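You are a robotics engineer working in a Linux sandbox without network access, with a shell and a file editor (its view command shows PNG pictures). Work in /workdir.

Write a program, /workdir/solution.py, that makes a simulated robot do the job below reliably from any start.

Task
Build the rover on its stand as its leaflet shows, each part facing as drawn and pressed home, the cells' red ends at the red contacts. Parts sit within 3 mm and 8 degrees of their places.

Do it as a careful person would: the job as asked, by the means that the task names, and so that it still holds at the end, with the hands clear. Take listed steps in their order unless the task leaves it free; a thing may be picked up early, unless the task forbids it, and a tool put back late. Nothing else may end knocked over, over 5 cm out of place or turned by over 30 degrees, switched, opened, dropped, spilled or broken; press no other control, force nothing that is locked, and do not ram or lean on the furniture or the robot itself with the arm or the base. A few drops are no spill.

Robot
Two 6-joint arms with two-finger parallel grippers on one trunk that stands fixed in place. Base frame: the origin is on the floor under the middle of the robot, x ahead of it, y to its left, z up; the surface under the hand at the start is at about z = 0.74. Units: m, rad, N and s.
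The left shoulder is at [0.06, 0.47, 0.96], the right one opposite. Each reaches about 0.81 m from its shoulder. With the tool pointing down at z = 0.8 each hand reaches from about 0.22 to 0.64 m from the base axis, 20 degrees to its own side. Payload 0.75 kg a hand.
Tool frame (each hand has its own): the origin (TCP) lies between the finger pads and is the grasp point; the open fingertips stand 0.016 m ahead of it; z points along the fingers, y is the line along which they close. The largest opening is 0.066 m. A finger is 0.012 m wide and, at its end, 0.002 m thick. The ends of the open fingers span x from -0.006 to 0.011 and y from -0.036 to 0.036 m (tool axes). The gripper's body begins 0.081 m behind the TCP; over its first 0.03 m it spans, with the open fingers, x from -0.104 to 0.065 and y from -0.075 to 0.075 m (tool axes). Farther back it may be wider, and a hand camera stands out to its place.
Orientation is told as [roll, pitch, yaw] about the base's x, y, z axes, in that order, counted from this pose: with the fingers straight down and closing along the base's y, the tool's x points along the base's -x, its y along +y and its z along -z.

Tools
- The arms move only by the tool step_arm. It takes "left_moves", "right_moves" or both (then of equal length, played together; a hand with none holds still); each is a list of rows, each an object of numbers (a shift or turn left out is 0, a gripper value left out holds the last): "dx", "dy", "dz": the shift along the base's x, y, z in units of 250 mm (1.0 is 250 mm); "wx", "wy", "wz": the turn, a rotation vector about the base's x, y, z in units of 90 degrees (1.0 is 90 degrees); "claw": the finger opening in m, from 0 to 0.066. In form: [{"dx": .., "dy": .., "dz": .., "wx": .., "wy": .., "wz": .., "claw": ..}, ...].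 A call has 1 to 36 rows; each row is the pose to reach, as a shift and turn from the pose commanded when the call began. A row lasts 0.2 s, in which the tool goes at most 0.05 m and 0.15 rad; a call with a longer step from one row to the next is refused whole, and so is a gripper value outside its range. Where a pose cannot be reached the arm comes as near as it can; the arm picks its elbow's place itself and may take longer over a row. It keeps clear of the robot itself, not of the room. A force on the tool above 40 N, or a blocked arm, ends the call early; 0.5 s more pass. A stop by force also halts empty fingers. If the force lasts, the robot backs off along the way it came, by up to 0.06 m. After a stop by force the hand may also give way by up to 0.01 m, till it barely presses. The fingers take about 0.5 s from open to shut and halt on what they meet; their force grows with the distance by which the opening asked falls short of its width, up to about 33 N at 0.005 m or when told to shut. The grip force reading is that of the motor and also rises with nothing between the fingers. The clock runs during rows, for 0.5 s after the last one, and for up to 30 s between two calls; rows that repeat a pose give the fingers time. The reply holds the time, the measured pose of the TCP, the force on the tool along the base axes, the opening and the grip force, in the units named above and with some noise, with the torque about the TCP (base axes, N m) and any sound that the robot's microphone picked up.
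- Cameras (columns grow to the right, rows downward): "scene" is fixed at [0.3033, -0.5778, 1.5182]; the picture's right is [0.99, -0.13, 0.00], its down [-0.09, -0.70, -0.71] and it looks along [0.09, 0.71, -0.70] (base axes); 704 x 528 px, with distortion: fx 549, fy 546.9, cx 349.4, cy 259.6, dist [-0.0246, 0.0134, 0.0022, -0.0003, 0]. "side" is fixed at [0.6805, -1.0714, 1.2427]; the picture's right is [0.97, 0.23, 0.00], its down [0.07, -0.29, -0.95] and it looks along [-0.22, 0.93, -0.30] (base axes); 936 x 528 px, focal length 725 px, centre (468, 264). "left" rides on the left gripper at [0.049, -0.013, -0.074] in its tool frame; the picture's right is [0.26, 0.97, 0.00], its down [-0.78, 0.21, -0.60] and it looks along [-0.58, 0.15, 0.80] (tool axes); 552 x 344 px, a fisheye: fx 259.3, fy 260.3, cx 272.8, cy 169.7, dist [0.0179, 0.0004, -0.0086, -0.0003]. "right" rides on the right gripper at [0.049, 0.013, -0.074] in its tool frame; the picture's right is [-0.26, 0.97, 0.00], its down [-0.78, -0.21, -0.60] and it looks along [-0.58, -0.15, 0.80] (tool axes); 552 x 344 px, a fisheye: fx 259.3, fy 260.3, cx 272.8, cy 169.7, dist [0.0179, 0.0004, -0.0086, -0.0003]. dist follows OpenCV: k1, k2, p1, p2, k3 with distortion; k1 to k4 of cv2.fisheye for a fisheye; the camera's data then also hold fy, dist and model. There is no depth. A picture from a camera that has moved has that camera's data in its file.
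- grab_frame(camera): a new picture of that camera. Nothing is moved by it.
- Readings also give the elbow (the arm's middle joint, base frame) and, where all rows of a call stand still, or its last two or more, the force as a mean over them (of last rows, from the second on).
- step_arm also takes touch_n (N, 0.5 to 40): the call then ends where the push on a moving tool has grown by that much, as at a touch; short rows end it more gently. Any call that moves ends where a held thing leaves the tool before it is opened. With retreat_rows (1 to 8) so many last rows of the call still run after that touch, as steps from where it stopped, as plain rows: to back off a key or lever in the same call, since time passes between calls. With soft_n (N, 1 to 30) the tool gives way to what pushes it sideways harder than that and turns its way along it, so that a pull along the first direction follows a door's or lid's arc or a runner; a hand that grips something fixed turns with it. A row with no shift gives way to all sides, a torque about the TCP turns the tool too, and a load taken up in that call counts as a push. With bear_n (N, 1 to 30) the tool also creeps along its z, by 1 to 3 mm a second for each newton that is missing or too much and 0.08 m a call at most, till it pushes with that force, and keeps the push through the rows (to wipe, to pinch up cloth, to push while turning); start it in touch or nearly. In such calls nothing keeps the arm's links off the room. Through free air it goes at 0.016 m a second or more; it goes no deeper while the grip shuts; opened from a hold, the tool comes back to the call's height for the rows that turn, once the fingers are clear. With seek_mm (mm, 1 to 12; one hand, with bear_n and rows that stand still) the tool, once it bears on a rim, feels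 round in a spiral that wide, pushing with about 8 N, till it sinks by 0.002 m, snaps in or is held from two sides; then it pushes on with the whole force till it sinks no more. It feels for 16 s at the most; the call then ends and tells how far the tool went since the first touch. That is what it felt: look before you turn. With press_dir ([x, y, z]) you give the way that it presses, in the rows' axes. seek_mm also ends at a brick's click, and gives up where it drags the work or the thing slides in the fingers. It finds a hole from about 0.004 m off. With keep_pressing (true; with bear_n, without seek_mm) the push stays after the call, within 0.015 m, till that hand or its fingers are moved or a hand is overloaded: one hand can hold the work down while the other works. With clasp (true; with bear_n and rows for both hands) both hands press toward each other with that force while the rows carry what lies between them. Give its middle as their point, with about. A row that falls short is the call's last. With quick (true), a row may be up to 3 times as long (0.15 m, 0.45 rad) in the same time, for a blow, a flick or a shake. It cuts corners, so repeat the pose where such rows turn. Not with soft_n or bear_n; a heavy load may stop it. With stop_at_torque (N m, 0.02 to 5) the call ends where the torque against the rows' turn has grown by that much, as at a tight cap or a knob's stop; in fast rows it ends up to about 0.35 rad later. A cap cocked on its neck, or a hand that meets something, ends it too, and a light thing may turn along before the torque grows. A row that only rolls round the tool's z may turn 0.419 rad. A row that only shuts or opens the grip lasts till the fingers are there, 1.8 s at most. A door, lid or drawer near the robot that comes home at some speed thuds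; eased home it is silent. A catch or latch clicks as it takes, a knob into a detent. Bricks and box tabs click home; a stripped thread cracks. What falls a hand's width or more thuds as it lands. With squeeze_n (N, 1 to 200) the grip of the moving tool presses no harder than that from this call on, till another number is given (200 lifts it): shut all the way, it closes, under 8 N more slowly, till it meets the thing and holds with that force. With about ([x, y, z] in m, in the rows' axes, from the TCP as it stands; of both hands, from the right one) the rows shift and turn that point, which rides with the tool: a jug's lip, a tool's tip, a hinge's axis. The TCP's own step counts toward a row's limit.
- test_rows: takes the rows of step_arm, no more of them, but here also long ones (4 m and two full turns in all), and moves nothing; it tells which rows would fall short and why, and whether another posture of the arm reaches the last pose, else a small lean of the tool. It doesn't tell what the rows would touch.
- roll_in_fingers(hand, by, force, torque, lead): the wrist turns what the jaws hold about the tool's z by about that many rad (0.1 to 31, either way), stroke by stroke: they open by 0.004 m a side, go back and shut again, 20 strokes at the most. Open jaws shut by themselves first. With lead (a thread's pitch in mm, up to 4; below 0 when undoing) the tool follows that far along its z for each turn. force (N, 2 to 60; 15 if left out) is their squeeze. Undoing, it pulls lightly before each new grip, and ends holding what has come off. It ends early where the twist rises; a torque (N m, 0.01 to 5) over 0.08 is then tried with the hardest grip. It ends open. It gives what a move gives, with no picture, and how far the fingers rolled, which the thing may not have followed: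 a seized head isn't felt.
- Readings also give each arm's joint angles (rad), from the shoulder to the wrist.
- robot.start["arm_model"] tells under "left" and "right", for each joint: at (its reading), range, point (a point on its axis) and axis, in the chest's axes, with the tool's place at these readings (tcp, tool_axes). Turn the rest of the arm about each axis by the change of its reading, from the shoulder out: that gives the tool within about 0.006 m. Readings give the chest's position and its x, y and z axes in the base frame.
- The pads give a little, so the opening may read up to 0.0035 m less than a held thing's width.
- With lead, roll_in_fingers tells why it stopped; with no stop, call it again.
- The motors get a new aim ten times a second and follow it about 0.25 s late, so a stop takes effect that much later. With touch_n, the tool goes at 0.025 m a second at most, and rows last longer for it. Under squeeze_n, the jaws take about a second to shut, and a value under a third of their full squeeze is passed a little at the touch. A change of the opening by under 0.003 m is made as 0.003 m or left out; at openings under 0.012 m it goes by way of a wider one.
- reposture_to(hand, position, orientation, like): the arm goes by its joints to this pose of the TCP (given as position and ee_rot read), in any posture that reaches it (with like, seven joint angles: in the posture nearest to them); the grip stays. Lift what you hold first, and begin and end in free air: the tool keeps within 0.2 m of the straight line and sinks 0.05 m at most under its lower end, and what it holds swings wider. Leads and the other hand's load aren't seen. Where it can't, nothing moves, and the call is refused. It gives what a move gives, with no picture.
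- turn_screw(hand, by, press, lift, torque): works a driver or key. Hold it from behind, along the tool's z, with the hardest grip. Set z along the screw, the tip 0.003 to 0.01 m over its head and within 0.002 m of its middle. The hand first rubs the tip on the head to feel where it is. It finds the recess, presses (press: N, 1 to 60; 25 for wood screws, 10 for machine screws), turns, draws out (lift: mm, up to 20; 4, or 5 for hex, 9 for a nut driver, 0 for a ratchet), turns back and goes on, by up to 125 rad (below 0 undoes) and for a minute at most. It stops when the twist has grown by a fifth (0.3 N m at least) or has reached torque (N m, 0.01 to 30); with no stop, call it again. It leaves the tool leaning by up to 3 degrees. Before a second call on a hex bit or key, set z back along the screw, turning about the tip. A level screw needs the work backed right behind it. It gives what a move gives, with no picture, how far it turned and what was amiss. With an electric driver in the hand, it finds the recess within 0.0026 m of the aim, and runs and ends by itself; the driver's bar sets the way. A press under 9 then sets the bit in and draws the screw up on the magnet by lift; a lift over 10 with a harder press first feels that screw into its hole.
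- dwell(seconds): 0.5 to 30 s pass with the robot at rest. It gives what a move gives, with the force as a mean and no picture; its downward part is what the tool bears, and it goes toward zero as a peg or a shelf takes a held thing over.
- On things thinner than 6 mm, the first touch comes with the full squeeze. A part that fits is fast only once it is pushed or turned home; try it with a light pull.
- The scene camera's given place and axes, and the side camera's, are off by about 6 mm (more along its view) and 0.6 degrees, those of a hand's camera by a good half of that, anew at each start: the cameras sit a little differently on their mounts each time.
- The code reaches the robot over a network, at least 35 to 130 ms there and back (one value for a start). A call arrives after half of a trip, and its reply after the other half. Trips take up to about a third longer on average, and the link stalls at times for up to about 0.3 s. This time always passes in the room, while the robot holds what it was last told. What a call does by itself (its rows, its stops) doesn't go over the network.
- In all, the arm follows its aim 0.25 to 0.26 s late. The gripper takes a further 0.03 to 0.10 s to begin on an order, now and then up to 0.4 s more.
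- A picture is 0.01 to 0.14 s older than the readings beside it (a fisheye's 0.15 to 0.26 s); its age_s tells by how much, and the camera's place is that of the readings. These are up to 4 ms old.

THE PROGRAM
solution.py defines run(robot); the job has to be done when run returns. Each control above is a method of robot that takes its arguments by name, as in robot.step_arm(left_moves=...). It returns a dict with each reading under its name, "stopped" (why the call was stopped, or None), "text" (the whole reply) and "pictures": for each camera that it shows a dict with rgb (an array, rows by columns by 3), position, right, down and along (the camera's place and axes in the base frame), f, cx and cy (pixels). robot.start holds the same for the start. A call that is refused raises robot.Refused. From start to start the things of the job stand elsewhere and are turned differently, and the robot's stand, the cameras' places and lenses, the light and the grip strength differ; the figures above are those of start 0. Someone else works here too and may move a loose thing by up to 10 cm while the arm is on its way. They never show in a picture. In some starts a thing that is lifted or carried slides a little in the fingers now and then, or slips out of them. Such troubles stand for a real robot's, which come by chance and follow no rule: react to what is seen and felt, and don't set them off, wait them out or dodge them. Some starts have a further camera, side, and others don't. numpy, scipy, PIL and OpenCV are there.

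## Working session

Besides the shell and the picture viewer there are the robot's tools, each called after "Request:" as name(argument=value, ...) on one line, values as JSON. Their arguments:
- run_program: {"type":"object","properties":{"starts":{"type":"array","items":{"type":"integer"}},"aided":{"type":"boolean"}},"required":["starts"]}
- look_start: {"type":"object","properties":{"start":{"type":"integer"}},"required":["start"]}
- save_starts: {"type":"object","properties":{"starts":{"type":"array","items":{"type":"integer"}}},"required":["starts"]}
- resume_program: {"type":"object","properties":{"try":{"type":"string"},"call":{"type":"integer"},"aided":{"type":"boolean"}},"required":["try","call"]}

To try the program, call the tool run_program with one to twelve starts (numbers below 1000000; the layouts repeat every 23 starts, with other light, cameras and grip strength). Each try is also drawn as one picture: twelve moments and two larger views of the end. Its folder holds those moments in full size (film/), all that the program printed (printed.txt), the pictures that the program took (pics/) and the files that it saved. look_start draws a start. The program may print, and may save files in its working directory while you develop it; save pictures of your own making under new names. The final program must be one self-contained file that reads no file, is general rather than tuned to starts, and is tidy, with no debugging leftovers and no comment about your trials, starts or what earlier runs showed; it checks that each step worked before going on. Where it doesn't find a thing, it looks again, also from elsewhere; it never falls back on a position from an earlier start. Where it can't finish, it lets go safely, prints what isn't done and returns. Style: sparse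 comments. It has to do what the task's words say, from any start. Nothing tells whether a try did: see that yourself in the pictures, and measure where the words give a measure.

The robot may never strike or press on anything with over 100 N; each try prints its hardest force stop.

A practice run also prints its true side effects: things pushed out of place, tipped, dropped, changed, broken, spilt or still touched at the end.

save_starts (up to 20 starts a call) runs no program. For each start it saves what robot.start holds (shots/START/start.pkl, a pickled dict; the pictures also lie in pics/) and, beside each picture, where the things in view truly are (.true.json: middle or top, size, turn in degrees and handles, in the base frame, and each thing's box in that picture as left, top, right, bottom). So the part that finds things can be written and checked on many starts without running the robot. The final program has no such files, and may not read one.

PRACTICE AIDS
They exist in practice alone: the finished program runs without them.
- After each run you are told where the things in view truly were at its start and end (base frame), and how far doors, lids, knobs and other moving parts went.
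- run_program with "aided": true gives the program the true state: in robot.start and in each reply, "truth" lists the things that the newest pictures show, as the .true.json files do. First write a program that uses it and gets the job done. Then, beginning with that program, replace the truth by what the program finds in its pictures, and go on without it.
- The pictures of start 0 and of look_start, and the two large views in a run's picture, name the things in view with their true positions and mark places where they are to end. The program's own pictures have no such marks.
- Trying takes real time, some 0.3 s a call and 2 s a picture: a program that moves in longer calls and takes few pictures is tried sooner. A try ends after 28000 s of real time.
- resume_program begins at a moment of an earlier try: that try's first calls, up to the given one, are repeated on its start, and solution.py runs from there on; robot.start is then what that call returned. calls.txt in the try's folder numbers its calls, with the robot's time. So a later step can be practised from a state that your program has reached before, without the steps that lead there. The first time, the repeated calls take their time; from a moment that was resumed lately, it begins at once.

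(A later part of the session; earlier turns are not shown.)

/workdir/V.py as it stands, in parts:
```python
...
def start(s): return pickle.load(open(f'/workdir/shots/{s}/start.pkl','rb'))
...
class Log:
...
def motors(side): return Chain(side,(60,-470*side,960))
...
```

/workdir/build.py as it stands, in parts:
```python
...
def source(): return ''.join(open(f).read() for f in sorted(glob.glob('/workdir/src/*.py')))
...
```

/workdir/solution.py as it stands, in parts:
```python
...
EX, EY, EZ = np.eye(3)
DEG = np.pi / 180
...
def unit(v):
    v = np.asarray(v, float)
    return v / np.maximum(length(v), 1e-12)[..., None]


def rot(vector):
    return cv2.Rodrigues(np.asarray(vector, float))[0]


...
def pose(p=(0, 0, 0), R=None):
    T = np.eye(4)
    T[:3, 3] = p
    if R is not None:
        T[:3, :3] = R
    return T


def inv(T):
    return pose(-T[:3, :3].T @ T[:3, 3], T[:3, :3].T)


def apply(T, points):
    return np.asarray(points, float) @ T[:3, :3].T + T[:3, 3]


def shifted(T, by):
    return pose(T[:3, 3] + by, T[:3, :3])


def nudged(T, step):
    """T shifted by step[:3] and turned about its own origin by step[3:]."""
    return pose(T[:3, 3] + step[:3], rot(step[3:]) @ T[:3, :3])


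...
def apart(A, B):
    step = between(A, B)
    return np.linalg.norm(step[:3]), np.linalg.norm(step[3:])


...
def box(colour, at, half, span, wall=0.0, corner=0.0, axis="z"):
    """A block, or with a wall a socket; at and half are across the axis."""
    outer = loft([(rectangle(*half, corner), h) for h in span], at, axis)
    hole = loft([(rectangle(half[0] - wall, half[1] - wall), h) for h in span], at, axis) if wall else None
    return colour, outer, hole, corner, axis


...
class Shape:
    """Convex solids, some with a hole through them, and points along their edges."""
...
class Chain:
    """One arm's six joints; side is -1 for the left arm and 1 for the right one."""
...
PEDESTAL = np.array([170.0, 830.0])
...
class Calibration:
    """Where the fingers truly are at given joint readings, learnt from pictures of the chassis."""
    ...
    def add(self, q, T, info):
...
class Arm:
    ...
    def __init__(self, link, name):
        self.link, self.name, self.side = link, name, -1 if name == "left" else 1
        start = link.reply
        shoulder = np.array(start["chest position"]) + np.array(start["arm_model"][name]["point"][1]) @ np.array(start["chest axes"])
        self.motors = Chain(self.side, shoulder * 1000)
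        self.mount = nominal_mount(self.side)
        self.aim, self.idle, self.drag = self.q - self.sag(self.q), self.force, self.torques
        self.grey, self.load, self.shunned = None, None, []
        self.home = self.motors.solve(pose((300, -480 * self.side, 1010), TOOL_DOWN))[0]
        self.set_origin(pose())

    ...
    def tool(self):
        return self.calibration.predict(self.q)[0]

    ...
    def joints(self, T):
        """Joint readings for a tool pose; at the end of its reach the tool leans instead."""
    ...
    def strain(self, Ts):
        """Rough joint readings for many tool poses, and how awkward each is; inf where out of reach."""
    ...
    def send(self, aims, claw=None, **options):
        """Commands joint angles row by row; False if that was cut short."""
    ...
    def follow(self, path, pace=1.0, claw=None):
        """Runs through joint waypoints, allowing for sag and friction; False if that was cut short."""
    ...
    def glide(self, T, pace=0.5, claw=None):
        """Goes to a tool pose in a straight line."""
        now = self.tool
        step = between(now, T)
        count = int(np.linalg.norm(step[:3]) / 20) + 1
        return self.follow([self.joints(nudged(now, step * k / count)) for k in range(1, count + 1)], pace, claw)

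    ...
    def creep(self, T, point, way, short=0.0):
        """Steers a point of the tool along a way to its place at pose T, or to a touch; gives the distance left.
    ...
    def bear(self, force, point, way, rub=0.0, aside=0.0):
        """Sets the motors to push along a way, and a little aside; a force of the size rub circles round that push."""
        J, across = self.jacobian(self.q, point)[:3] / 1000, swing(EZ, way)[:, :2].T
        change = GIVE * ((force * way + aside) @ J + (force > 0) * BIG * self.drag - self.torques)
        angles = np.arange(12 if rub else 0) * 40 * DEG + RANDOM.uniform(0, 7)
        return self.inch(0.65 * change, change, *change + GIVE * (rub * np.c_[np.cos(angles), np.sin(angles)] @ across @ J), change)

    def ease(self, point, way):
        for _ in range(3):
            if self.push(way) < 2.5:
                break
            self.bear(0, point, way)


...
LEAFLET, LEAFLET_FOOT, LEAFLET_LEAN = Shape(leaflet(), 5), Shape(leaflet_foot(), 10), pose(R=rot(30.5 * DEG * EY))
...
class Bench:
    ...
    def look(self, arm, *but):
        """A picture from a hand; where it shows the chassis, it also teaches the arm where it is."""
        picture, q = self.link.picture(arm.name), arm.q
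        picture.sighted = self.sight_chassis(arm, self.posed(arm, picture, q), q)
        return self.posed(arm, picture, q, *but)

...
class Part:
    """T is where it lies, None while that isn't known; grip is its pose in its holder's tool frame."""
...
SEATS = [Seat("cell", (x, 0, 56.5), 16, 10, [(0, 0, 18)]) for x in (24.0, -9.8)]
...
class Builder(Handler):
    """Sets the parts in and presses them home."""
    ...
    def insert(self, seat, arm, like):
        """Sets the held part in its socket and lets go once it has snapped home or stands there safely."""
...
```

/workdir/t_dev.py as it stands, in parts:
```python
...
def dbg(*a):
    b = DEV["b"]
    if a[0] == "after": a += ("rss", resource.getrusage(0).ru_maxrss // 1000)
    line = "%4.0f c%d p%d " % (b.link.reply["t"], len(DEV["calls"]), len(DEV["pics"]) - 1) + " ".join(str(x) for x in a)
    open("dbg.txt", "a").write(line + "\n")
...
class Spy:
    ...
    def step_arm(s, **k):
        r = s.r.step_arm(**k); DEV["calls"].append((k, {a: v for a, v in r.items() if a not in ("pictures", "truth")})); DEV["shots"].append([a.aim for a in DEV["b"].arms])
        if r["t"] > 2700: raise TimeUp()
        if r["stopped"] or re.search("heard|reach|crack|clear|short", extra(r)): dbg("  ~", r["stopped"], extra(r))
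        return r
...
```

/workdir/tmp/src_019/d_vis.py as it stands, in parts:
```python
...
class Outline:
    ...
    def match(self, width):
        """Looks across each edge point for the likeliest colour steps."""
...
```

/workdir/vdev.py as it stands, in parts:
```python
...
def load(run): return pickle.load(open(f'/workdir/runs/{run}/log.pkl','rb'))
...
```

```bash
cd /workdir && export OMP_NUM_THREADS=1 && cat > tmp/q20.py <<'E'
import sys,glob,pickle,re,numpy as np
np.set_printoptions(precision=1,suppress=True)
for run in sorted(glob.glob('runs/01[4689]_*')):
    try: L=pickle.load(open(run+'/log.pkl','rb')); lines=open(run+'/dbg.txt').read().splitlines()
    except Exception: continue
    calls=L['calls']; del L
    for l in lines:
        m=re.match(r'\s*(\d+) c(\d+) p\d+ touch (left|right) (\[.*?\]) (\[.*?\])',l)
        if not m: continue
        c=int(m[2]); arm=m[3]; out=[]; top=0
        for k,r in calls[c:c+90]:
            if r is None or arm+'_moves' not in k: continue
            if r[arm+'_finger_gap']>0.02: break
            F=np.array(r[arm+'_ft_force']); top=max(top,F[2]); out.append(F)
        out=np.array(out); pull=out[:,2].min() if len(out) else 0
        print(run[5:],m[1],arm[0],re.sub(' +',' ',m[4]),re.sub(' +',' ',m[5]),'push %.0f pull %.1f'%(top,pull),'CLING' if pull<-5.5 else '')
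E
python tmp/q20.py > tmp/q20.txt; wc -l tmp/q20.txt; grep -c "101.5" tmp/q20.txt; grep CLING tmp/q20.txt; echo; grep -v "101.5" tmp/q20.txt | awk '{print $1,$3,$4,$5,$6,$7,$8,$9,$10,$11,$12,$13,$14,$15}' | head -50
```

```text
115 tmp/q20.txt
65
016_start9 1427 l [-28.6 10. 102.3] [ 0.8 -0.3 -0.6] push 12 pull -16.3 CLING
018_start9 1126 l [-28. 10. 102.3] [ 0.8 -0.3 -0.6] push 12 pull -16.8 CLING
019_start25 1150 r [ 74. 0. 101.5] [ 0.1 0.8 -0.6] push 13 pull -7.9 CLING

014_start0 l [ 13.1 0. 101.9] [-0.1 0. -1. ] push 16 pull -1.6
014_start0 r [-26.9 -10. 102.3] [ 0.7 0.4 -0.6] push 12 pull -1.6 
014_start0 r [42.6 -7. 98.1] [ 0.2 0.8 -0.5] push 12 pull -1.2 
014_start0 r [42.6 -7. 98.1] [ 0.2 0.8 -0.5] push 15 pull -2.0 
014_start0 r [42.6 -7. 98.1] [ 0.2 0.8 -0.5] push 14 pull -1.5 
014_start13 r [ 63.6 -28.8 78.4] [ 0.3 0.3 -0.9] push 30 pull -1.0
014_start13 l [-5.8 0. 85.1] [-0. -0.3 -1. ] push 19 pull -1.4 
014_start20 l [-26.9 -10. 78.8] [ 0.7 -0.2 -0.7] push 14 pull -1.0 
014_start4 r [ 64.6 -28.8 78.4] [-0.1 0. -1. ] push 4 pull -1.9
014_start4 r [-57.6 -30.8 81.4] [-0.1 0. -1. ] push 30 pull -1.0 
014_start4 l [-25.9 10. 101.2] [ 0.6 -0.3 -0.7] push 13 pull -2.1 
014_start6 r [-58.5 30.8 81.4] [-0.1 0. -1. ] push 16 pull -1.7 
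014_start6 l [-26.9 10. 102.3] [ 0.6 -0.4 -0.6] push 13 pull -1.7 
014_start6 l [42.6 7. 98.1] [ 0.1 -0.9 -0.5] push 11 pull -1.6 
016_start1 r [ 63.6 -28.8 80.4] [ 0.1 0.3 -0.9] push 31 pull -1.5
016_start1 r [-4.9 0. 84.1] [-0. 0.2 -1. ] push 17 pull -2.0 
016_start1 l [-27.6 10. 102.3] [ 0.8 -0.3 -0.6] push 11 pull -2.3 
016_start11 l [-27.9 10. 102.3] [ 0.8 -0.3 -0.6] push 14 pull -1.1 
016_start12 l [-58.5 -30.8 80.6] [-0.1 0. -1. ] push 17 pull -2.3 
016_start12 r [-26.2 -10. 102.3] [ 0.7 0.4 -0.6] push 12 pull -2.1 
016_start12 r [43.3 -7. 98.1] [ 0.2 0.8 -0.5] push 13 pull -2.4 
016_start17 r [ 64.9 -28.8 80.2] [ 0.3 0.3 -0.9] push 22 pull -1.9
016_start17 r [43. -7. 98.1] [-0.2 0.7 -0.6] push 12 pull -2.3  
016_start17 r [43. -7. 98.1] [-0.2 0.7 -0.6] push 10 pull -1.6  
016_start2 r [-26.9 -10. 83.1] [ 0.9 0. -0.4] push 12 pull -1.6 
016_start22 l [-27.5 10. 102.3] [ 0.8 -0.3 -0.6] push 12 pull -1.5 
016_start22 r [-104.9 0. 76.9] [-0.1 0. -1. ] push 22 pull -1.6 
016_start3 r [-28. 10. 102.3] [ 0.8 0.1 -0.5] push 12 pull -2.3 
016_start5 r [-26.9 -10. 102.3] [ 0.8 0.1 -0.5] push 14 pull -1.3 
016_start5 r [ 59. -66.6 47.7] [-0. 1. -0.3] push 2 pull -2.5 
016_start9 r [ 62.6 -28.8 79.7] [ 0.4 0.1 -0.9] push 32 pull -0.9
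016_start9 l [-28.6 10. 102.3] [ 0.8 -0.3 -0.6] push 12 pull -16.3 CLING
018_start1 r [-58.5 -30.8 80.8] [-0.1 0. -1. ] push 18 pull -2.1 
018_start1 r [-3.7 0. 84.3] [-0.1 0.4 -0.9] push 20 pull -1.3  
018_start1 l [-27.3 10. 102.3] [ 0.8 -0.3 -0.6] push 12 pull -1.8 
018_start12 l [-58.5 -30.8 80.3] [-0.1 0. -1. ] push 12 pull -0.6 
018_start12 r [41.9 -7. 98.1] [ 0.2 0.8 -0.5] push 12 pull -1.7 
018_start17 l [-27.6 10. 102.3] [ 0.8 -0.3 -0.6] push 14 pull -2.2 
018_start2 r [-26.9 -10. 102.3] [ 0.8 0.1 -0.5] push 10 pull -2.6 
018_start2 r [ 59.6 -66.8 47.7] [-0. 1. -0.3] push 2 pull -3.0 
018_start22 l [-27.5 10. 102.3] [ 0.8 -0.3 -0.6] push 12 pull -2.0 
018_start22 r [ 58.4 -67.5 47.7] [-0. 1. -0.3] push 4 pull -2.1 
018_start3 r [-26.2 -10. 102.3] [ 0.8 0.1 -0.5] push 12 pull -2.0 
018_start9 r [-10.5 0. 82.2] [ 0.2 0.2 -1. ] push 11 pull -1.5
018_start9 l [-28. 10. 102.3] [ 0.8 -0.3 -0.6] push 12 pull -16.8 CLING
018_start9 r [ 57.8 -67.1 47.7] [-0. 1. -0.3] push 2 pull -2.6 
018_start9 r [ 57.8 -66.8 47.7] [ 0.2 0.9 -0.3] push 3 pull -3.4
018_start9 l [59.1 66.8 47.7] [ 0.2 -0.9 -0.3] push 3 pull -2.9 
019_start18 l [-4.9 0. 84.1] [-0. -0.3 -1. ] push 14 pull -1.7 
019_start35 r [43.3 -7. 98.1] [ 0.2 0.8 -0.5] push 13 pull -2.0 
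```

```bash
cd /workdir && ls *.py; cat V.py | head -80; cat build.py; head -5 runs/019_start25/calls.txt; sed -n '735,760p' runs/019_start25/calls.txt | cut -c1-100
```

```text
BA.py
V.py
body.py
build.py
dev.py
lib.py
models_dev.py
solution.py
t_data.py
t_dev.py
t_fuse.py
t_joint.py
t_press.py
vdev.py
import pickle,json,time,sys,glob,os,re
for _f in sorted(glob.glob('/workdir/src/*.py')): exec(compile(open(_f).read(),_f,'exec'))
def dbg(*a): print(*a)
def dbg_match(*a): pass
dbg_step=dbg_sight=dbg_match
np.set_printoptions(precision=2,suppress=True,linewidth=170)
def start(s): return pickle.load(open(f'/workdir/shots/{s}/start.pkl','rb'))
def gam(rgb,g=.65): return (255*(rgb/255.)**g).astype(np.uint8)
def overlay(p,outlines,sc=3,box=None,g=.65):
    im=cv2.resize(gam(p.rgb,g),None,fx=sc,fy=sc,interpolation=cv2.INTER_CUBIC)
    for o in outlines:
        w=getattr(o,'weights',np.ones(len(o.pixels)))
        for (u,v),a in zip(o.pixels,w): cv2.circle(im,(int(((u+.5)*sc-.5)*16),int(((v+.5)*sc-.5)*16)),13,(0,255,0) if a>.4 else (255,0,255),-1,cv2.LINE_AA,4)
    if box is not None: im=im[max(0,int(box[1]*sc)):int(box[3]*sc),max(0,int(box[0]*sc)):int(box[2]*sc)]
    return im
def around(p,shape,T,size=300,outl=None,pad=1.15,text='',draw=True):
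    X=apply(T,shape.middle); c=p.project(X)[0]; r=pad*shape.radius*p.focal[0]/np.linalg.norm(X-p.T[:3,3])+4; k=size/(2*r)
    M=np.array([[k,0,size/2-k*c[0]],[0,k,size/2-k*c[1]]]); im=cv2.warpAffine(gam(p.rgb),M,(size,size),flags=cv2.INTER_CUBIC)
    if draw:
        o=outl or Outline(p,shape,T,[b for b in p.bodies if b[0] is not shape or apart(b[1],T)[0]>8],max(1.5,5/k)); w=getattr(o,'weights',np.ones(len(o.pixels)))
        for uv,a in zip(o.pixels@M[:,:2].T+M[:,2],w): cv2.circle(im,tuple((uv*16).astype(int)),13,(0,255,0) if a>.4 else (255,0,255),-1,cv2.LINE_AA,4)
    if text: cv2.putText(im,text,(3,14),0,.45,(0,0,0),3); cv2.putText(im,text,(3,14),0,.45,(255,255,0),1)
    return im
def sheet(ims,nc,out='/workdir/tmp/a.png'):
    H=max(i.shape[0] for i in ims); W=max(i.shape[1] for i in ims)
    ims=[np.pad(i,((0,H-i.shape[0]),(0,W-i.shape[1]),(0,0))) for i in ims]
    while len(ims)%nc: ims.append(ims[0]*0)
    cv2.imwrite(out,np.vstack([np.hstack(ims[i:i+nc]) for i in range(0,len(ims),nc)])[...,::-1])
def truth0(s):
    T={}
    for f in glob.glob(f'/workdir/shots/{s%23}/pics/000_*.true.json'):
        for t in json.load(open(f))['things']: T[(t['name'],tuple(t['centre']))]=t
    return list(T.values())
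def centre(s):
    w=min([t['centre'] for t in truth0(s) if t['name']=='rover wheel'],key=lambda c:c[1])
    return np.array([w[0]*1000-93,w[1]*1000-172,740])
def ang(step): return np.array(step)*[1,1,1,57.3,57.3,57.3]
class Replay:
    def __init__(s,run):
        D=s.D=pickle.load(open(f'/workdir/runs/{run}/log.pkl','rb')); s.dz=pose((0,0,-2.4*run.startswith('010'))); s.log=D['log']; s.n=int(run.split('start')[1]); s.c=centre(s.n); s.cal=[]
        for k,a in enumerate(D['arms']):
            c=Calibration(Chain(2*k-1,a['shoulder'],a['heading'])); S=a['sightings']; c.add(*S[0]); c.sightings=list(S[:-1]); c.add(*S[-1]); c.add(*c.sightings.pop()); s.cal.append(c)
        T=D['easel']; s.fixed=STATION+[(LEAFLET,T),(LEAFLET_FOOT,T@inv(LEAFLET_LEAN))]
        s.racked=[(CELL,pose((-115.7+40*k,159.8,4))) for k in range(2)]+[(WHEEL,pose((92.2,171+46*k,31))) for k in range(4)]
    def pic(s,i,extra=[]):
        e=s.log[i]; p=Picture(e['data']); tools=[s.dz@c.predict(q)[0] for c,q in zip(s.cal,e['q'])]
        k={'left':0,'right':1}.get(e['cam']); T=s.dz@s.D['scene'] if k is None else tools[k]@s.D['arms'][k]['mount']
        p.hands=[(finger_shape(round(g) or -2),t) for g,t in zip(e['gap'],tools)]
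        return p.posed(T,s.fixed+s.racked+extra+p.hands)
CELL,WHEEL=Shape(cell()),Shape(wheel())
NAMES={'rover computer':'computer','rover heat sink':'heat sink','motor board':'motor board','rover fuse':'fuse','rover lamp':'lamp','laser scanner':'scanner','camera mast':'mast','range sensor':'range sensor','rover bumper':'bumper','rover wheel':'wheel','rover cell':'cell'}
def groups(R):
    G={}
    for i,e in enumerate(R.log):
        if isinstance(e['tag'],tuple) and e['tag'][0] in NAMES: G.setdefault((NAMES[e['tag'][0]],tuple(e['tag'][1])),[]).append(i)
    return G
class FakeRobot:
    def __init__(s,n): s.start=start(n)
def offline(run, cls=None):
    """A bench with a replay's calibration and parts found from its pictures."""
    R=Replay(run); R.racked=[]
    b=(cls or Finder)(FakeRobot(R.n),[Part(x.name) for x in SEATS]); b.easel=R.fixed[3:]; b.margin=20
    for a,c,d in zip(b.arms,R.cal,R.D['arms']):
        a.chain=c.chain; a.calibration=c; a.mount=d['mount']
        T=a.motors.forward(a.home); b.link.reply[a.name+'_position']=T[:3,3]/1000; b.link.reply[a.name+'_ee_rot']=Rotation.from_matrix(T[:3,:3]@TOOL_DOWN).as_euler('xyz')
    f=f'/workdir/tmp/found_{run}.pkl'
    if not os.path.exists(f):
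        C=Chart([R.pic(i) for i in range(17)])
        for p in b.lost(): b.identify(p,C)
        pickle.dump([p.T for p in b.parts],open(f,'wb'))
    for p,T in zip(b.parts,pickle.load(open(f,'rb'))):
        p.T=T.copy()
        if p.name not in RACKED: p.T[2,3]-=min(p.kind.lowest(p.T),0) if p.kind.lowest(p.T)<0 else p.kind.lowest(p.T)*(p.kind.lowest(p.T)<3)
    return b
class Log:
    def __init__(s,run):
        D=s.D=pickle.load(open(f'/workdir/runs/{run}/log.pkl','rb')); s.n=int(run.split('start')[1]); s.c=centre(s.n); s.calls,s.pics,s.matches=D['calls'],D['pics'],D['matches']
    def pic(s,i,but=()):
        e=s.pics[i]; p=Picture(dict(e['data'],rgb=cv2.imdecode(e['jpg'],1))); k={'left':0,'right':1}.get(e['cam'])
        p.hands=[(finger_shape(round(g) or -2),t) for g,t in zip(e['gap'],e['tool'])]
import sys,glob
def source(): return ''.join(open(f).read() for f in sorted(glob.glob('/workdir/src/*.py')))
if __name__=='__main__':
    s=source()
    for f in sys.argv[1:]: s+='\n\n'+open(f).read()
    open('/workdir/solution.py','w').write(s); compile(s,'solution.py','exec'); print(len(s.split('\n')),'lines')
1 2.6 s step_arm
2 5.6 s step_arm
3 5.7 s grab_frame
4 9.4 s step_arm
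5 9.4 s grab_frame
735 1150.2 s step_arm
736 1150.2 s grab_frame
737 1151.8 s step_arm
738 1152.8 s step_arm
739 1153.7 s step_arm
740 1154.7 s step_arm
741 1155.6 s step_arm
742 1156.6 s step_arm
743 1157.6 s step_arm
744 1158.9 s step_arm
745 1160.3 s step_arm
746 1161.2 s step_arm
747 1162.2 s step_arm
748 1163.2 s step_arm
749 1164.1 s step_arm
750 1165.1 s step_arm
751 1166.1 s step_arm
752 1167.0 s step_arm
753 1168.0 s step_arm
754 1169.4 s step_arm
755 1170.7 s step_arm
756 1172.1 s step_arm
757 1173.5 s step_arm
758 1174.8 s step_arm
759 1176.2 s step_arm
760 1177.8 s step_arm
```

```bash
cd /workdir && sed -n '80,130p' V.py; cat t_press.py | head -30
```

```text
        p.hands=[(finger_shape(round(g) or -2),t) for g,t in zip(e['gap'],e['tool'])]
        bodies=[(CHASSIS,e.get('rover',pose()))]+STATION[1:]+list(zip((LEAFLET,LEAFLET_FOOT),e['easel']))+p.hands
        for n,T,h,grip,seated in e['parts']:
            if n in but and not seated: continue
            if h: bodies.append((KINDS[n].shape,e['tool'][h=='right']@grip))
            elif T is not None: bodies.append((KINDS[n].shape,T))
        return p.posed(e['scene'] if k is None else e['tool'][k]@e['mount'][k],bodies)
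def motors(side): return Chain(side,(60,-470*side,960))
def reply_pose(r,h): return pose(np.array(r[h+'_position'])*1000,Rotation.from_euler('xyz',r[h+'_ee_rot']).as_matrix()@TOOL_DOWN)
ROW=np.array([250,250,250,np.pi/2,np.pi/2,np.pi/2])
def row_step(w): return np.array([w.get(a,0) for a in ('dx','dy','dz','wx','wy','wz')])*ROW
def bench_from(run, i, cls=None):
    """The bench as it was believed to be at picture i of a run."""
    L=Log(run); e=L.pics[i]
    b=(cls or Builder)(FakeRobot(L.n%23),[Part(x.name) for x in SEATS]); b.margin=20; b.easel=list(zip((LEAFLET,LEAFLET_FOOT),e['easel'])); b.rover=e['rover']; b.scene_camera=e['scene']
    for k,(a,d) in enumerate(zip(b.arms,L.D['arms'])):
        a.chain=Chain(2*k-1,d['shoulder'],d['heading']); c=a.calibration=Calibration(a.chain); S=d['sightings']; c.add(*S[0]); c.sightings=list(S[:-1]); c.add(*S[-1]); c.add(*c.sightings.pop()); a.mount=d['mount']
        T=a.motors.forward(e['q'][k]); b.link.reply[a.name+'_position']=T[:3,3]/1000; b.link.reply[a.name+'_ee_rot']=Rotation.from_matrix(T[:3,:3]@TOOL_DOWN).as_euler('xyz'); b.link.reply[a.name+'_finger_gap']=e['gap'][k]/1000
        a.aim=a.q-a.sag(a.q)
    a=b.arms[0]; R=rot(-a.chain.heading*EZ); origin=pose(a.motors.shoulder-R@a.chain.shoulder,R)
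    b.walls.append((Shape([box("blind", (PEDESTAL[0] - 300, 0), (300, 620), (600, PEDESTAL[1]))], 100), inv(origin)))
    for p,s,(n,T,h,grip,seated) in zip(b.parts,SEATS,e['parts']):
        p.T,p.grip,p.seat=T,grip,s if seated else None
        if h: p.holder=b.arms[h=='right']; p.holder.load=p; p.width=p.holder.gap+1; p.likeness=1
    return L,b
def survey_pictures(run):
    """The bench at the first identification and the pictures taken until then, posed by the final calibration."""
    n=int(re.search(r'p(\d+) identify',open(f'/workdir/runs/{run}/dbg.txt').read()).group(1)); L,b=bench_from(run,n); P=[]
    for i,e in enumerate(L.pics[:n+1]):
        p=Picture(dict(e['data'],rgb=cv2.imdecode(e['jpg'],1))); k={'left':0,'right':1}.get(e['cam']); tools=[a.calibration.predict(q)[0] for a,q in zip(b.arms,e['q'])]
        p.hands=[x for g,t in zip(e['gap'],tools) for x in ((finger_shape(round(g) or -2),t),(PALM,t))]
        P.append(p.posed(b.scene_camera if k is None else tools[k]@b.arms[k].mount,b.bodies()+p.hands))
    return L,b,P
def true_middles(L,name): return np.array([t['centre'] for t in truth0(L.n) if NAMES.get(t['name'])==name])*1000-L.c
import pickle
def run(robot):
    link = Link(robot); arm = Arm(link, "left"); M = arm.motors; LOG = []
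    S = dict(qa=arm.q - SAG * gravity_torque(M, arm.q))
    def log(tag):
        r = link.reply; LOG.append((tag, r["t"], S["qa"].copy(), arm.q, arm.reading("torque"), arm.reading("ft_force"), r["stopped"], r["text"]))
    def go(qs, tag, **k):
        r = link.step(**arm.rows(M.forward(S["qa"]), [M.forward(q) for q in qs], 0), **k); S["qa"] = np.array(qs[-1]); log(tag)
        if r["stopped"]: S["qa"] = arm.q
    def dz(d, tag): go([M.solve(shifted(M.forward(S["qa"]), d * EZ))[0]] * 2, tag)
    for xy in ((420, 360), (615, 330)):
        go(arm.spaced([S["qa"], M.solve(pose((*xy, 900), TOOL_DOWN))[0]], 0.8), "to")
        go(arm.spaced([S["qa"], M.solve(pose((*xy, 790), TOOL_DOWN))[0]], 0.4), "to")
        while arm.reading("ft_force")[2] < 22: dz(-3, "down")
        for _ in range(12): dz(3, "up")
        while arm.reading("ft_force")[2] < 4: dz(-2, "touch")
        for _ in range(5):
            J = M.jacobian(arm.q)
            go([S["qa"] + np.array([2.5, 2.5, 2.5, 7, 7, 50]) * 1e-6 * (J[:3].T @ (-4 * EZ))] * 2, "pure")
        for _ in range(12): dz(3, "up")
        while arm.reading("ft_force")[2] < 4: dz(-2, "touch")
        keep = S["qa"]
        for n in (10, 20, 20):
            link.step(**arm.rows(np.eye(4), [np.eye(4)] * 12, 0), bear_n=n, soft_n=2, press_dir=[0, 0, -1]); log("soft%d" % n)
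        go([S["qa"]] * 3, "stay")
        for _ in range(10): dz(4, "up")
        S["qa"] = arm.q
        go(arm.spaced([S["qa"], M.solve(pose((*xy, 900), TOOL_DOWN))[0]], 0.8), "to")
    pickle.dump(LOG, open("log.pkl", "wb"))
```

```bash
cd /workdir && export OMP_NUM_THREADS=1 && cat > mkresume.py <<'E'
# mkresume.py RUN CALL body.py : solution.py that rebuilds the bench as it was after that call and runs experiment(b)
import sys,base64; sys.path.insert(0,'/workdir')
from V import *
import build
run,c,body=sys.argv[1],int(sys.argv[2]),sys.argv[3]; L=Log(run)
n=sum(1 for k,r in L.calls[:c] if r is None)-1; steps=[r for k,r in L.calls[:c] if r is not None]
e={k:v for k,v in L.pics[n].items() if k not in('jpg','truth','data')}; s0=start(L.n%23)
S=dict(e=e,arms=L.D['arms'],aims=L.D['aims'][len(steps)],first={k:s0[k] for k in ('arm_model','chest position','chest axes')},last=steps[-1])
tail='''
import base64
STATE = pickle.loads(base64.b64decode(%r))
def _run(robot):
    robot.start = {**STATE["first"], **STATE["last"], **robot.start}; e = STATE["e"]
    b = Builder(robot, [Part(x.name) for x in SEATS]); b.margin = 20; b.easel = list(zip((LEAFLET, LEAFLET_FOOT), e["easel"])); b.rover = e["rover"]; b.scene_camera = e["scene"]
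    for k, (a, d) in enumerate(zip(b.arms, STATE["arms"])):
        a.chain = Chain(2 * k - 1, d["shoulder"], d["heading"]); c = a.calibration = Calibration(a.chain); S = d["sightings"]; c.add(*S[0]); c.sightings = list(S[:-1]); c.add(*S[-1]); c.add(*c.sightings.pop()); a.mount = d["mount"]; a.aim = STATE["aims"][k]
    a = b.arms[0]; R = rot(-a.chain.heading * EZ); origin = pose(a.motors.shoulder - R @ a.chain.shoulder, R)
    b.walls.append((Shape([box("blind", (PEDESTAL[0] - 300, 0), (300, 620), (600, PEDESTAL[1]))], 100), inv(origin)))
    for p, s, (n, T, h, grip, seated) in zip(b.parts, SEATS, e["parts"]):
        p.T, p.grip, p.seat = T, grip, s if seated else None
        if h: p.holder = b.arms[h == "right"]; p.holder.load = p; p.width = p.holder.gap + 1; p.likeness = 1
    experiment(b)
''' % base64.b64encode(pickle.dumps(S))
s=build.source()+'\n\n'+open('t_dev.py').read().replace('r["t"] > 2700','r["t"] > 6000')+tail+open(body).read()
open('solution.py','w').write(s); compile(s,'solution.py','exec'); print(len(s))
E
cat > tmp/x_cling.py <<'E'
def experiment(b):
    left, arm = b.arms
    R0 = arm.tool[:3, :3]
    def once(R, spot, force, tag):
        tip = (1.8, 0, 16) + (4.9, 2.1, 0) * np.clip(6 * -EZ @ R, -1, 1)
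        T = pose(spot - R @ tip, R)
        if apart(arm.tool, T)[1] > 0.2:
            arm.glide(shifted(arm.tool, 50 * EZ)); arm.follow([arm.joints(shifted(T, 60 * EZ))]); b.look(arm)
        arm.glide(shifted(T, 8 * EZ), 0.3, 0)
        arm.creep(shifted(T, -5 * EZ), tip, -EZ, 5); z0 = apply(arm.tool, tip)[2]
        for _ in range(2): arm.bear(force, tip, -EZ)
        arm.send([arm.aim] * 20); z1, F = apply(arm.tool, tip)[2], arm.force[2]
        arm.ease(tip, -EZ); begin = arm.tool; z2 = apply(arm.tool, tip)[2]
        arm.glide(shifted(begin, 7 * EZ), 0.1)
        pull = arm.force; went = apart(begin, arm.tool)[0]
        print(tag, force, "F %.0f z %.1f %.1f %.1f went %.1f" % (F, z0, z1, z2, went), pull)
        return pull[2] < -4.5, tip, begin
    top, port = np.array([76, 0, 101.5]), np.array([42.6, -7, 98.1])
    rolls = [R0 @ rot(a * DEG * EZ) for a in (90, -90)]
    R1 = min(rolls, key=lambda R: arm.strain(pose(top, R)[None])[1][0])
    print(R0[2], R1[2], arm.strain(pose(top, R1)[None])[1])
    for R, spot, forces, tag in ((R1, top, (7, 12, 17, 22, 28), "level"), (R0, port, (7, 12, 17, 22), "port"), (R0, top, (5, 7, 7, 9, 12, 12, 15, 18, 22, 26), "lean")):
        for force in forces:
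            stuck, tip, begin = once(R, spot, force, tag)
            if stuck: break
        if stuck: break
    if not stuck: return
    def test(tag):
        arm.glide(shifted(arm.tool, 7 * EZ), 0.1); print(tag, "tip", apply(arm.tool, tip), arm.force)
        free = arm.force[2] > -3
        if not free: arm.glide(begin, 0.1)
        return free
    arm.glide(begin, 0.1); P = pose(tip)
    def turned(axis, a): return nudged(begin @ P, np.r_[0, 0, 0, axis * a * DEG]) @ inv(P)
    z = begin[:3, 2]; side = unit(np.cross(z, EZ))
    tricks = [("steeper", [turned(side, -15), turned(side, -30)]), ("back", [begin]), ("twist", [turned(z, 20), turned(z, -20), begin]), ("flatter", [turned(side, 12), begin]),
              ("yaw", [turned(EZ, 15), turned(EZ, -15), begin]), ("slide back", [shifted(begin, -12 * unit(z * (1, 1, 0))), begin]), ("slide on", [shifted(begin, 12 * unit(z * (1, 1, 0))), begin])]
    for tag, Ts in tricks:
        for T in Ts: arm.glide(T, 0.2); print("   ", arm.force)
        if test(tag): break
    b.look(arm)
E
python mkresume.py 019_start25 736 tmp/x_cling.py
```

```text
288078
```

Request:
resume_program(try="019_start25", call=736, aided=true)

```text
start 25: the program ran to its end; ended at 1309 s after 105 calls; force stops 0; side effects: rv sensor is still touched; picture: runs/020_start25/film.png
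truly, at the start (base frame, m): rover wheel middle [0.555, 0.339, 0.771], turned 0.0 degrees; rover wheel middle [0.555, 0.293, 0.771], turned 0.0 degrees; rover wheel middle [0.555, 0.247, 0.771], turned 0.0 degrees; rover wheel middle [0.555, 0.201, 0.771], turned 0.0 degrees; rover cell middle [0.347, 0.19, 0.753], turned -90.0 degrees; rover cell middle [0.387, 0.19, 0.753], turned -90.0 degrees; rover computer middle [0.456, 0.139, 0.748], turned -177.0 degrees; rover heat sink middle [0.472, -0.058, 0.748], turned -48.0 degrees; motor board middle [0.629, 0.06, 0.752], turned 99.0 degrees; rover fuse middle [0.315, 0.102, 0.743], turned 165.0 degrees; rover lamp middle [0.402, -0.066, 0.752], turned -23.0 degrees; rover lamp middle [0.525, -0.359, 0.752], turned 115.0 degrees; laser scanner middle [0.293, -0.184, 0.758], turned 16.0 degrees; camera mast middle [0.419, -0.253, 0.751], turned -92.0 degrees; range sensor middle [0.598, -0.146, 0.757], turned 160.0 degrees; rover bumper middle [0.391, -0.341, 0.75], turned -31.0 degrees
truly, at the end (base frame, m): rover wheel middle [0.555, 0.339, 0.771], turned 0.0 degrees; rover wheel middle [0.555, 0.293, 0.771], turned 0.0 degrees; rover wheel middle [0.555, 0.247, 0.771], turned 0.0 degrees; rover wheel middle [0.555, 0.201, 0.771], turned 0.0 degrees; rover cell middle [0.453, 0.03, 0.805], turned -90.0 degrees; rover cell middle [0.487, 0.03, 0.805], turned -90.0 degrees; rover computer middle [0.47, 0.03, 0.829], turned -90.0 degrees; rover heat sink middle [0.476, 0.03, 0.832], turned 0.0 degrees; motor board middle [0.443, 0.03, 0.833], turned -89.0 degrees; rover fuse middle [0.527, 0.002, 0.806], turned -90.0 degrees; rover lamp middle [0.404, -0.001, 0.808], turned 72.0 degrees; rover lamp middle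 [0.404, 0.061, 0.808], turned -60.0 degrees; laser scanner middle [0.55, 0.03, 0.823], turned 37.0 degrees; camera mast middle [0.419, -0.253, 0.751], turned -92.0 degrees; range sensor middle [0.373, 0.033, 0.828], turned -89.0 degrees; rover bumper middle [0.358, 0.03, 0.806], turned -89.0 degrees
[-0.3  0.7 -0.6] [-0.7 -0.3 -0.6] [0.]
level 7 F 9 z 100.2 100.2 100.4 went 3.9 [ 1.6  1.9 -2. ]
level 12 F 10 z 100.4 100.2 101.1 went 3.0 [ 0.6  0.  -2.5]
level 17 F 17 z 100.3 100.1 100.9 went 2.5 [ 0.2  0.4 -1.6]
level 22 F 20 z 100.5 100.0 101.2 went 7.7 [ 3.5  2.2 -1.4]
level 28 F 27 z 100.5 99.9 100.1 went 6.4 [ 3.2  2.9 -2.3]
port 7 F 9 z 96.6 96.4 96.6 went 6.0 [ 1.6  0.8 -2.3]
port 12 F 11 z 96.4 96.3 96.7 went 4.7 [-0.1 -0.8 -2. ]
port 17 F 18 z 96.5 95.4 95.4 went 1.8 [ 4.4  4.2 -4.9]
    [-5.3 -3.   1.2]
    [ 1.2 -0.5  1.1]
steeper tip [ 45.6  -7.9 103. ] [ 1.3  1.7 -2.5]
t 1308 cpu 2 pics 3 calls 105 seated 10 [] rss 123
```

```bash
cd /workdir && export OMP_NUM_THREADS=1 && cat > tmp/x_cling.py <<'E'
def experiment(b):
    left, arm = b.arms
    R0 = arm.tool[:3, :3]
    def once(R, spot, force, tag):
        tip = (1.8, 0, 16) + (4.9, 2.1, 0) * np.clip(6 * -EZ @ R, -1, 1)
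        T = pose(spot - R @ tip, R)
        if apart(arm.tool, T)[1] > 0.2:
            arm.glide(shifted(arm.tool, 50 * EZ)); arm.follow([arm.joints(shifted(T, 60 * EZ))]); b.look(arm)
        arm.glide(shifted(T, 8 * EZ), 0.3, 0)
        arm.creep(shifted(T, -5 * EZ), tip, -EZ, 5); z0 = apply(arm.tool, tip)[2]
        for _ in range(2): arm.bear(force, tip, -EZ)
        arm.send([arm.aim] * 20); z1, F = apply(arm.tool, tip)[2], arm.force[2]
        arm.ease(tip, -EZ); begin = arm.tool
        arm.glide(shifted(begin, 9 * EZ), 0.1)
        pull = arm.force; went = apart(begin, arm.tool)[0]
        print(tag, "F %.0f sank %.1f went %.1f" % (F, z0 - z1, went), pull)
        if pull[2] > -4.5: return False
        arm.glide(begin, 0.1); P = pose(tip); side = unit(np.cross(begin[:3, 2], EZ))
        for a in (12, 24, 36):
            T = nudged(begin @ P, np.r_[0, 0, 0, -side * a * DEG]) @ inv(P)
            arm.glide(T, 0.2); arm.glide(shifted(T, 9 * EZ), 0.1); print("   steeper", a, "went %.1f" % apart(T, arm.tool)[0], arm.force)
            if arm.force[2] > -3.5: return False
            arm.glide(T, 0.1)
        return True
    top, port = np.array([76, 0, 101.5]), np.array([42.6, -7, 98.1])
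    def rolled(yz): return min((R0 @ rot(a * DEG * EZ) for a in range(-100, 101, 2)), key=lambda R: abs(R[2, 1] - yz) + (R[2, 0] > 0))
    for R, spot, forces, tag in ((rolled(0), port, (12, 20, 30), "level port"), (rolled(0.35), port, (12, 20, 30), "0.35 port"), (rolled(0.35), top, (12, 20, 30), "0.35 top"), (R0, top, (7, 9, 12, 15, 18, 22), "lean top"), (R0, port, (18, 22), "lean port")):
        print(R[2] * 10)
        for force in forces:
            if once(R, spot, force, tag): return
E
python mkresume.py 019_start25 736 tmp/x_cling.py
```

```text
287525
```

Request:
resume_program(try="019_start25", call=736, aided=true)

```text
start 25: the program ran to its end; ended at 1525 s after 264 calls; force stops 0; side effects: rv sensor is still touched; picture: runs/021_start25/film.png
truly, at the start (base frame, m): rover wheel middle [0.555, 0.339, 0.771], turned 0.0 degrees; rover wheel middle [0.555, 0.293, 0.771], turned 0.0 degrees; rover wheel middle [0.555, 0.247, 0.771], turned 0.0 degrees; rover wheel middle [0.555, 0.201, 0.771], turned 0.0 degrees; rover cell middle [0.347, 0.19, 0.753], turned -90.0 degrees; rover cell middle [0.387, 0.19, 0.753], turned -90.0 degrees; rover computer middle [0.456, 0.139, 0.748], turned -177.0 degrees; rover heat sink middle [0.472, -0.058, 0.748], turned -48.0 degrees; motor board middle [0.629, 0.06, 0.752], turned 99.0 degrees; rover fuse middle [0.315, 0.102, 0.743], turned 165.0 degrees; rover lamp middle [0.402, -0.066, 0.752], turned -23.0 degrees; rover lamp middle [0.525, -0.359, 0.752], turned 115.0 degrees; laser scanner middle [0.293, -0.184, 0.758], turned 16.0 degrees; camera mast middle [0.419, -0.253, 0.751], turned -92.0 degrees; range sensor middle [0.598, -0.146, 0.757], turned 160.0 degrees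; rover bumper middle [0.391, -0.341, 0.75], turned -31.0 degrees
truly, at the end (base frame, m): rover wheel middle [0.555, 0.339, 0.771], turned 0.0 degrees; rover wheel middle [0.555, 0.293, 0.771], turned 0.0 degrees; rover wheel middle [0.555, 0.247, 0.771], turned 0.0 degrees; rover wheel middle [0.555, 0.201, 0.771], turned 0.0 degrees; rover cell middle [0.453, 0.03, 0.805], turned -91.0 degrees; rover cell middle [0.487, 0.03, 0.805], turned -90.0 degrees; rover computer middle [0.47, 0.03, 0.829], turned -90.0 degrees; rover heat sink middle [0.476, 0.03, 0.832], turned 0.0 degrees; motor board middle [0.443, 0.03, 0.833], turned -90.0 degrees; rover fuse middle [0.527, 0.001, 0.806], turned -91.0 degrees; rover lamp middle [0.404, -0.001, 0.808], turned 72.0 degrees; rover lamp middle [0.404, 0.061, 0.808], turned -60.0 degrees; laser scanner middle [0.55, 0.03, 0.823], turned 37.0 degrees; camera mast middle [0.419, -0.253, 0.751], turned -92.0 degrees; range sensor middle [0.373, 0.033, 0.828], turned -89.0 degrees; rover bumper middle [0.358, 0.03, 0.806], turned -90.0 degrees
[-8.   0.  -6.1]
level port F 11 sank -0.2 went 8.9 [-0.9 -1.2 -1.8]
level port F 22 sank 0.0 went 7.9 [ 1.   0.9 -1.6]
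level port F 34 sank 0.2 went 9.8 [ 0.4  1.5 -2.2]
[-7.1  3.5 -6.1]
0.35 port F 14 sank -0.0 went 10.6 [ 0.9  0.4 -1.6]
0.35 port F 21 sank 0.8 went 11.9 [ 1.9  0.9 -1.7]
0.35 port F 30 sank 0.2 went 9.6 [-0.8 -0.2 -2.5]
[-7.1  3.5 -6.1]
0.35 top F 13 sank 0.2 went 9.1 [ 0.3  0.5 -1.8]
0.35 top F 20 sank 0.5 went 11.1 [ 1.3  1.6 -2.3]
0.35 top F 31 sank 0.2 went 11.1 [ 2.2  0.8 -0.9]
[-3.   7.4 -6.1]
lean top F 7 sank 0.2 went 9.3 [ 1.   0.3 -1.7]
lean top F 7 sank -0.2 went 10.0 [ 0.6  0.8 -2.5]
lean top F 12 sank 0.2 went 9.6 [ 1.6  1.4 -1.2]
lean top F 16 sank 0.9 went 2.3 [ 2.6  1.8 -5.1]
   steeper 12 went 12.4 [ 3.1  2.4 -1.5]
lean top F 17 sank 1.2 went 3.4 [ 1.   1.5 -5.2]
   steeper 12 went 8.6 [-4.4 -3.9 -1.1]
lean top F 25 sank 1.4 went 3.6 [ 2.4  3.5 -6. ]
   steeper 12 went 7.9 [-3.6 -3.8 -0.1]
[-3.   7.4 -6.1]
lean port F 17 sank 0.9 went 1.8 [ 2.8  2.9 -6.1]
   steeper 12 went 14.3 [-1.2 -0.5 -1.7]
lean port F 24 sank 1.1 went 2.7 [ 0.6  1.7 -5.9]
   steeper 12 went 13.6 [-1.1 -1.  -1.5]
t 1525 cpu 4 pics 3 calls 264 seated 10 [] rss 123
```

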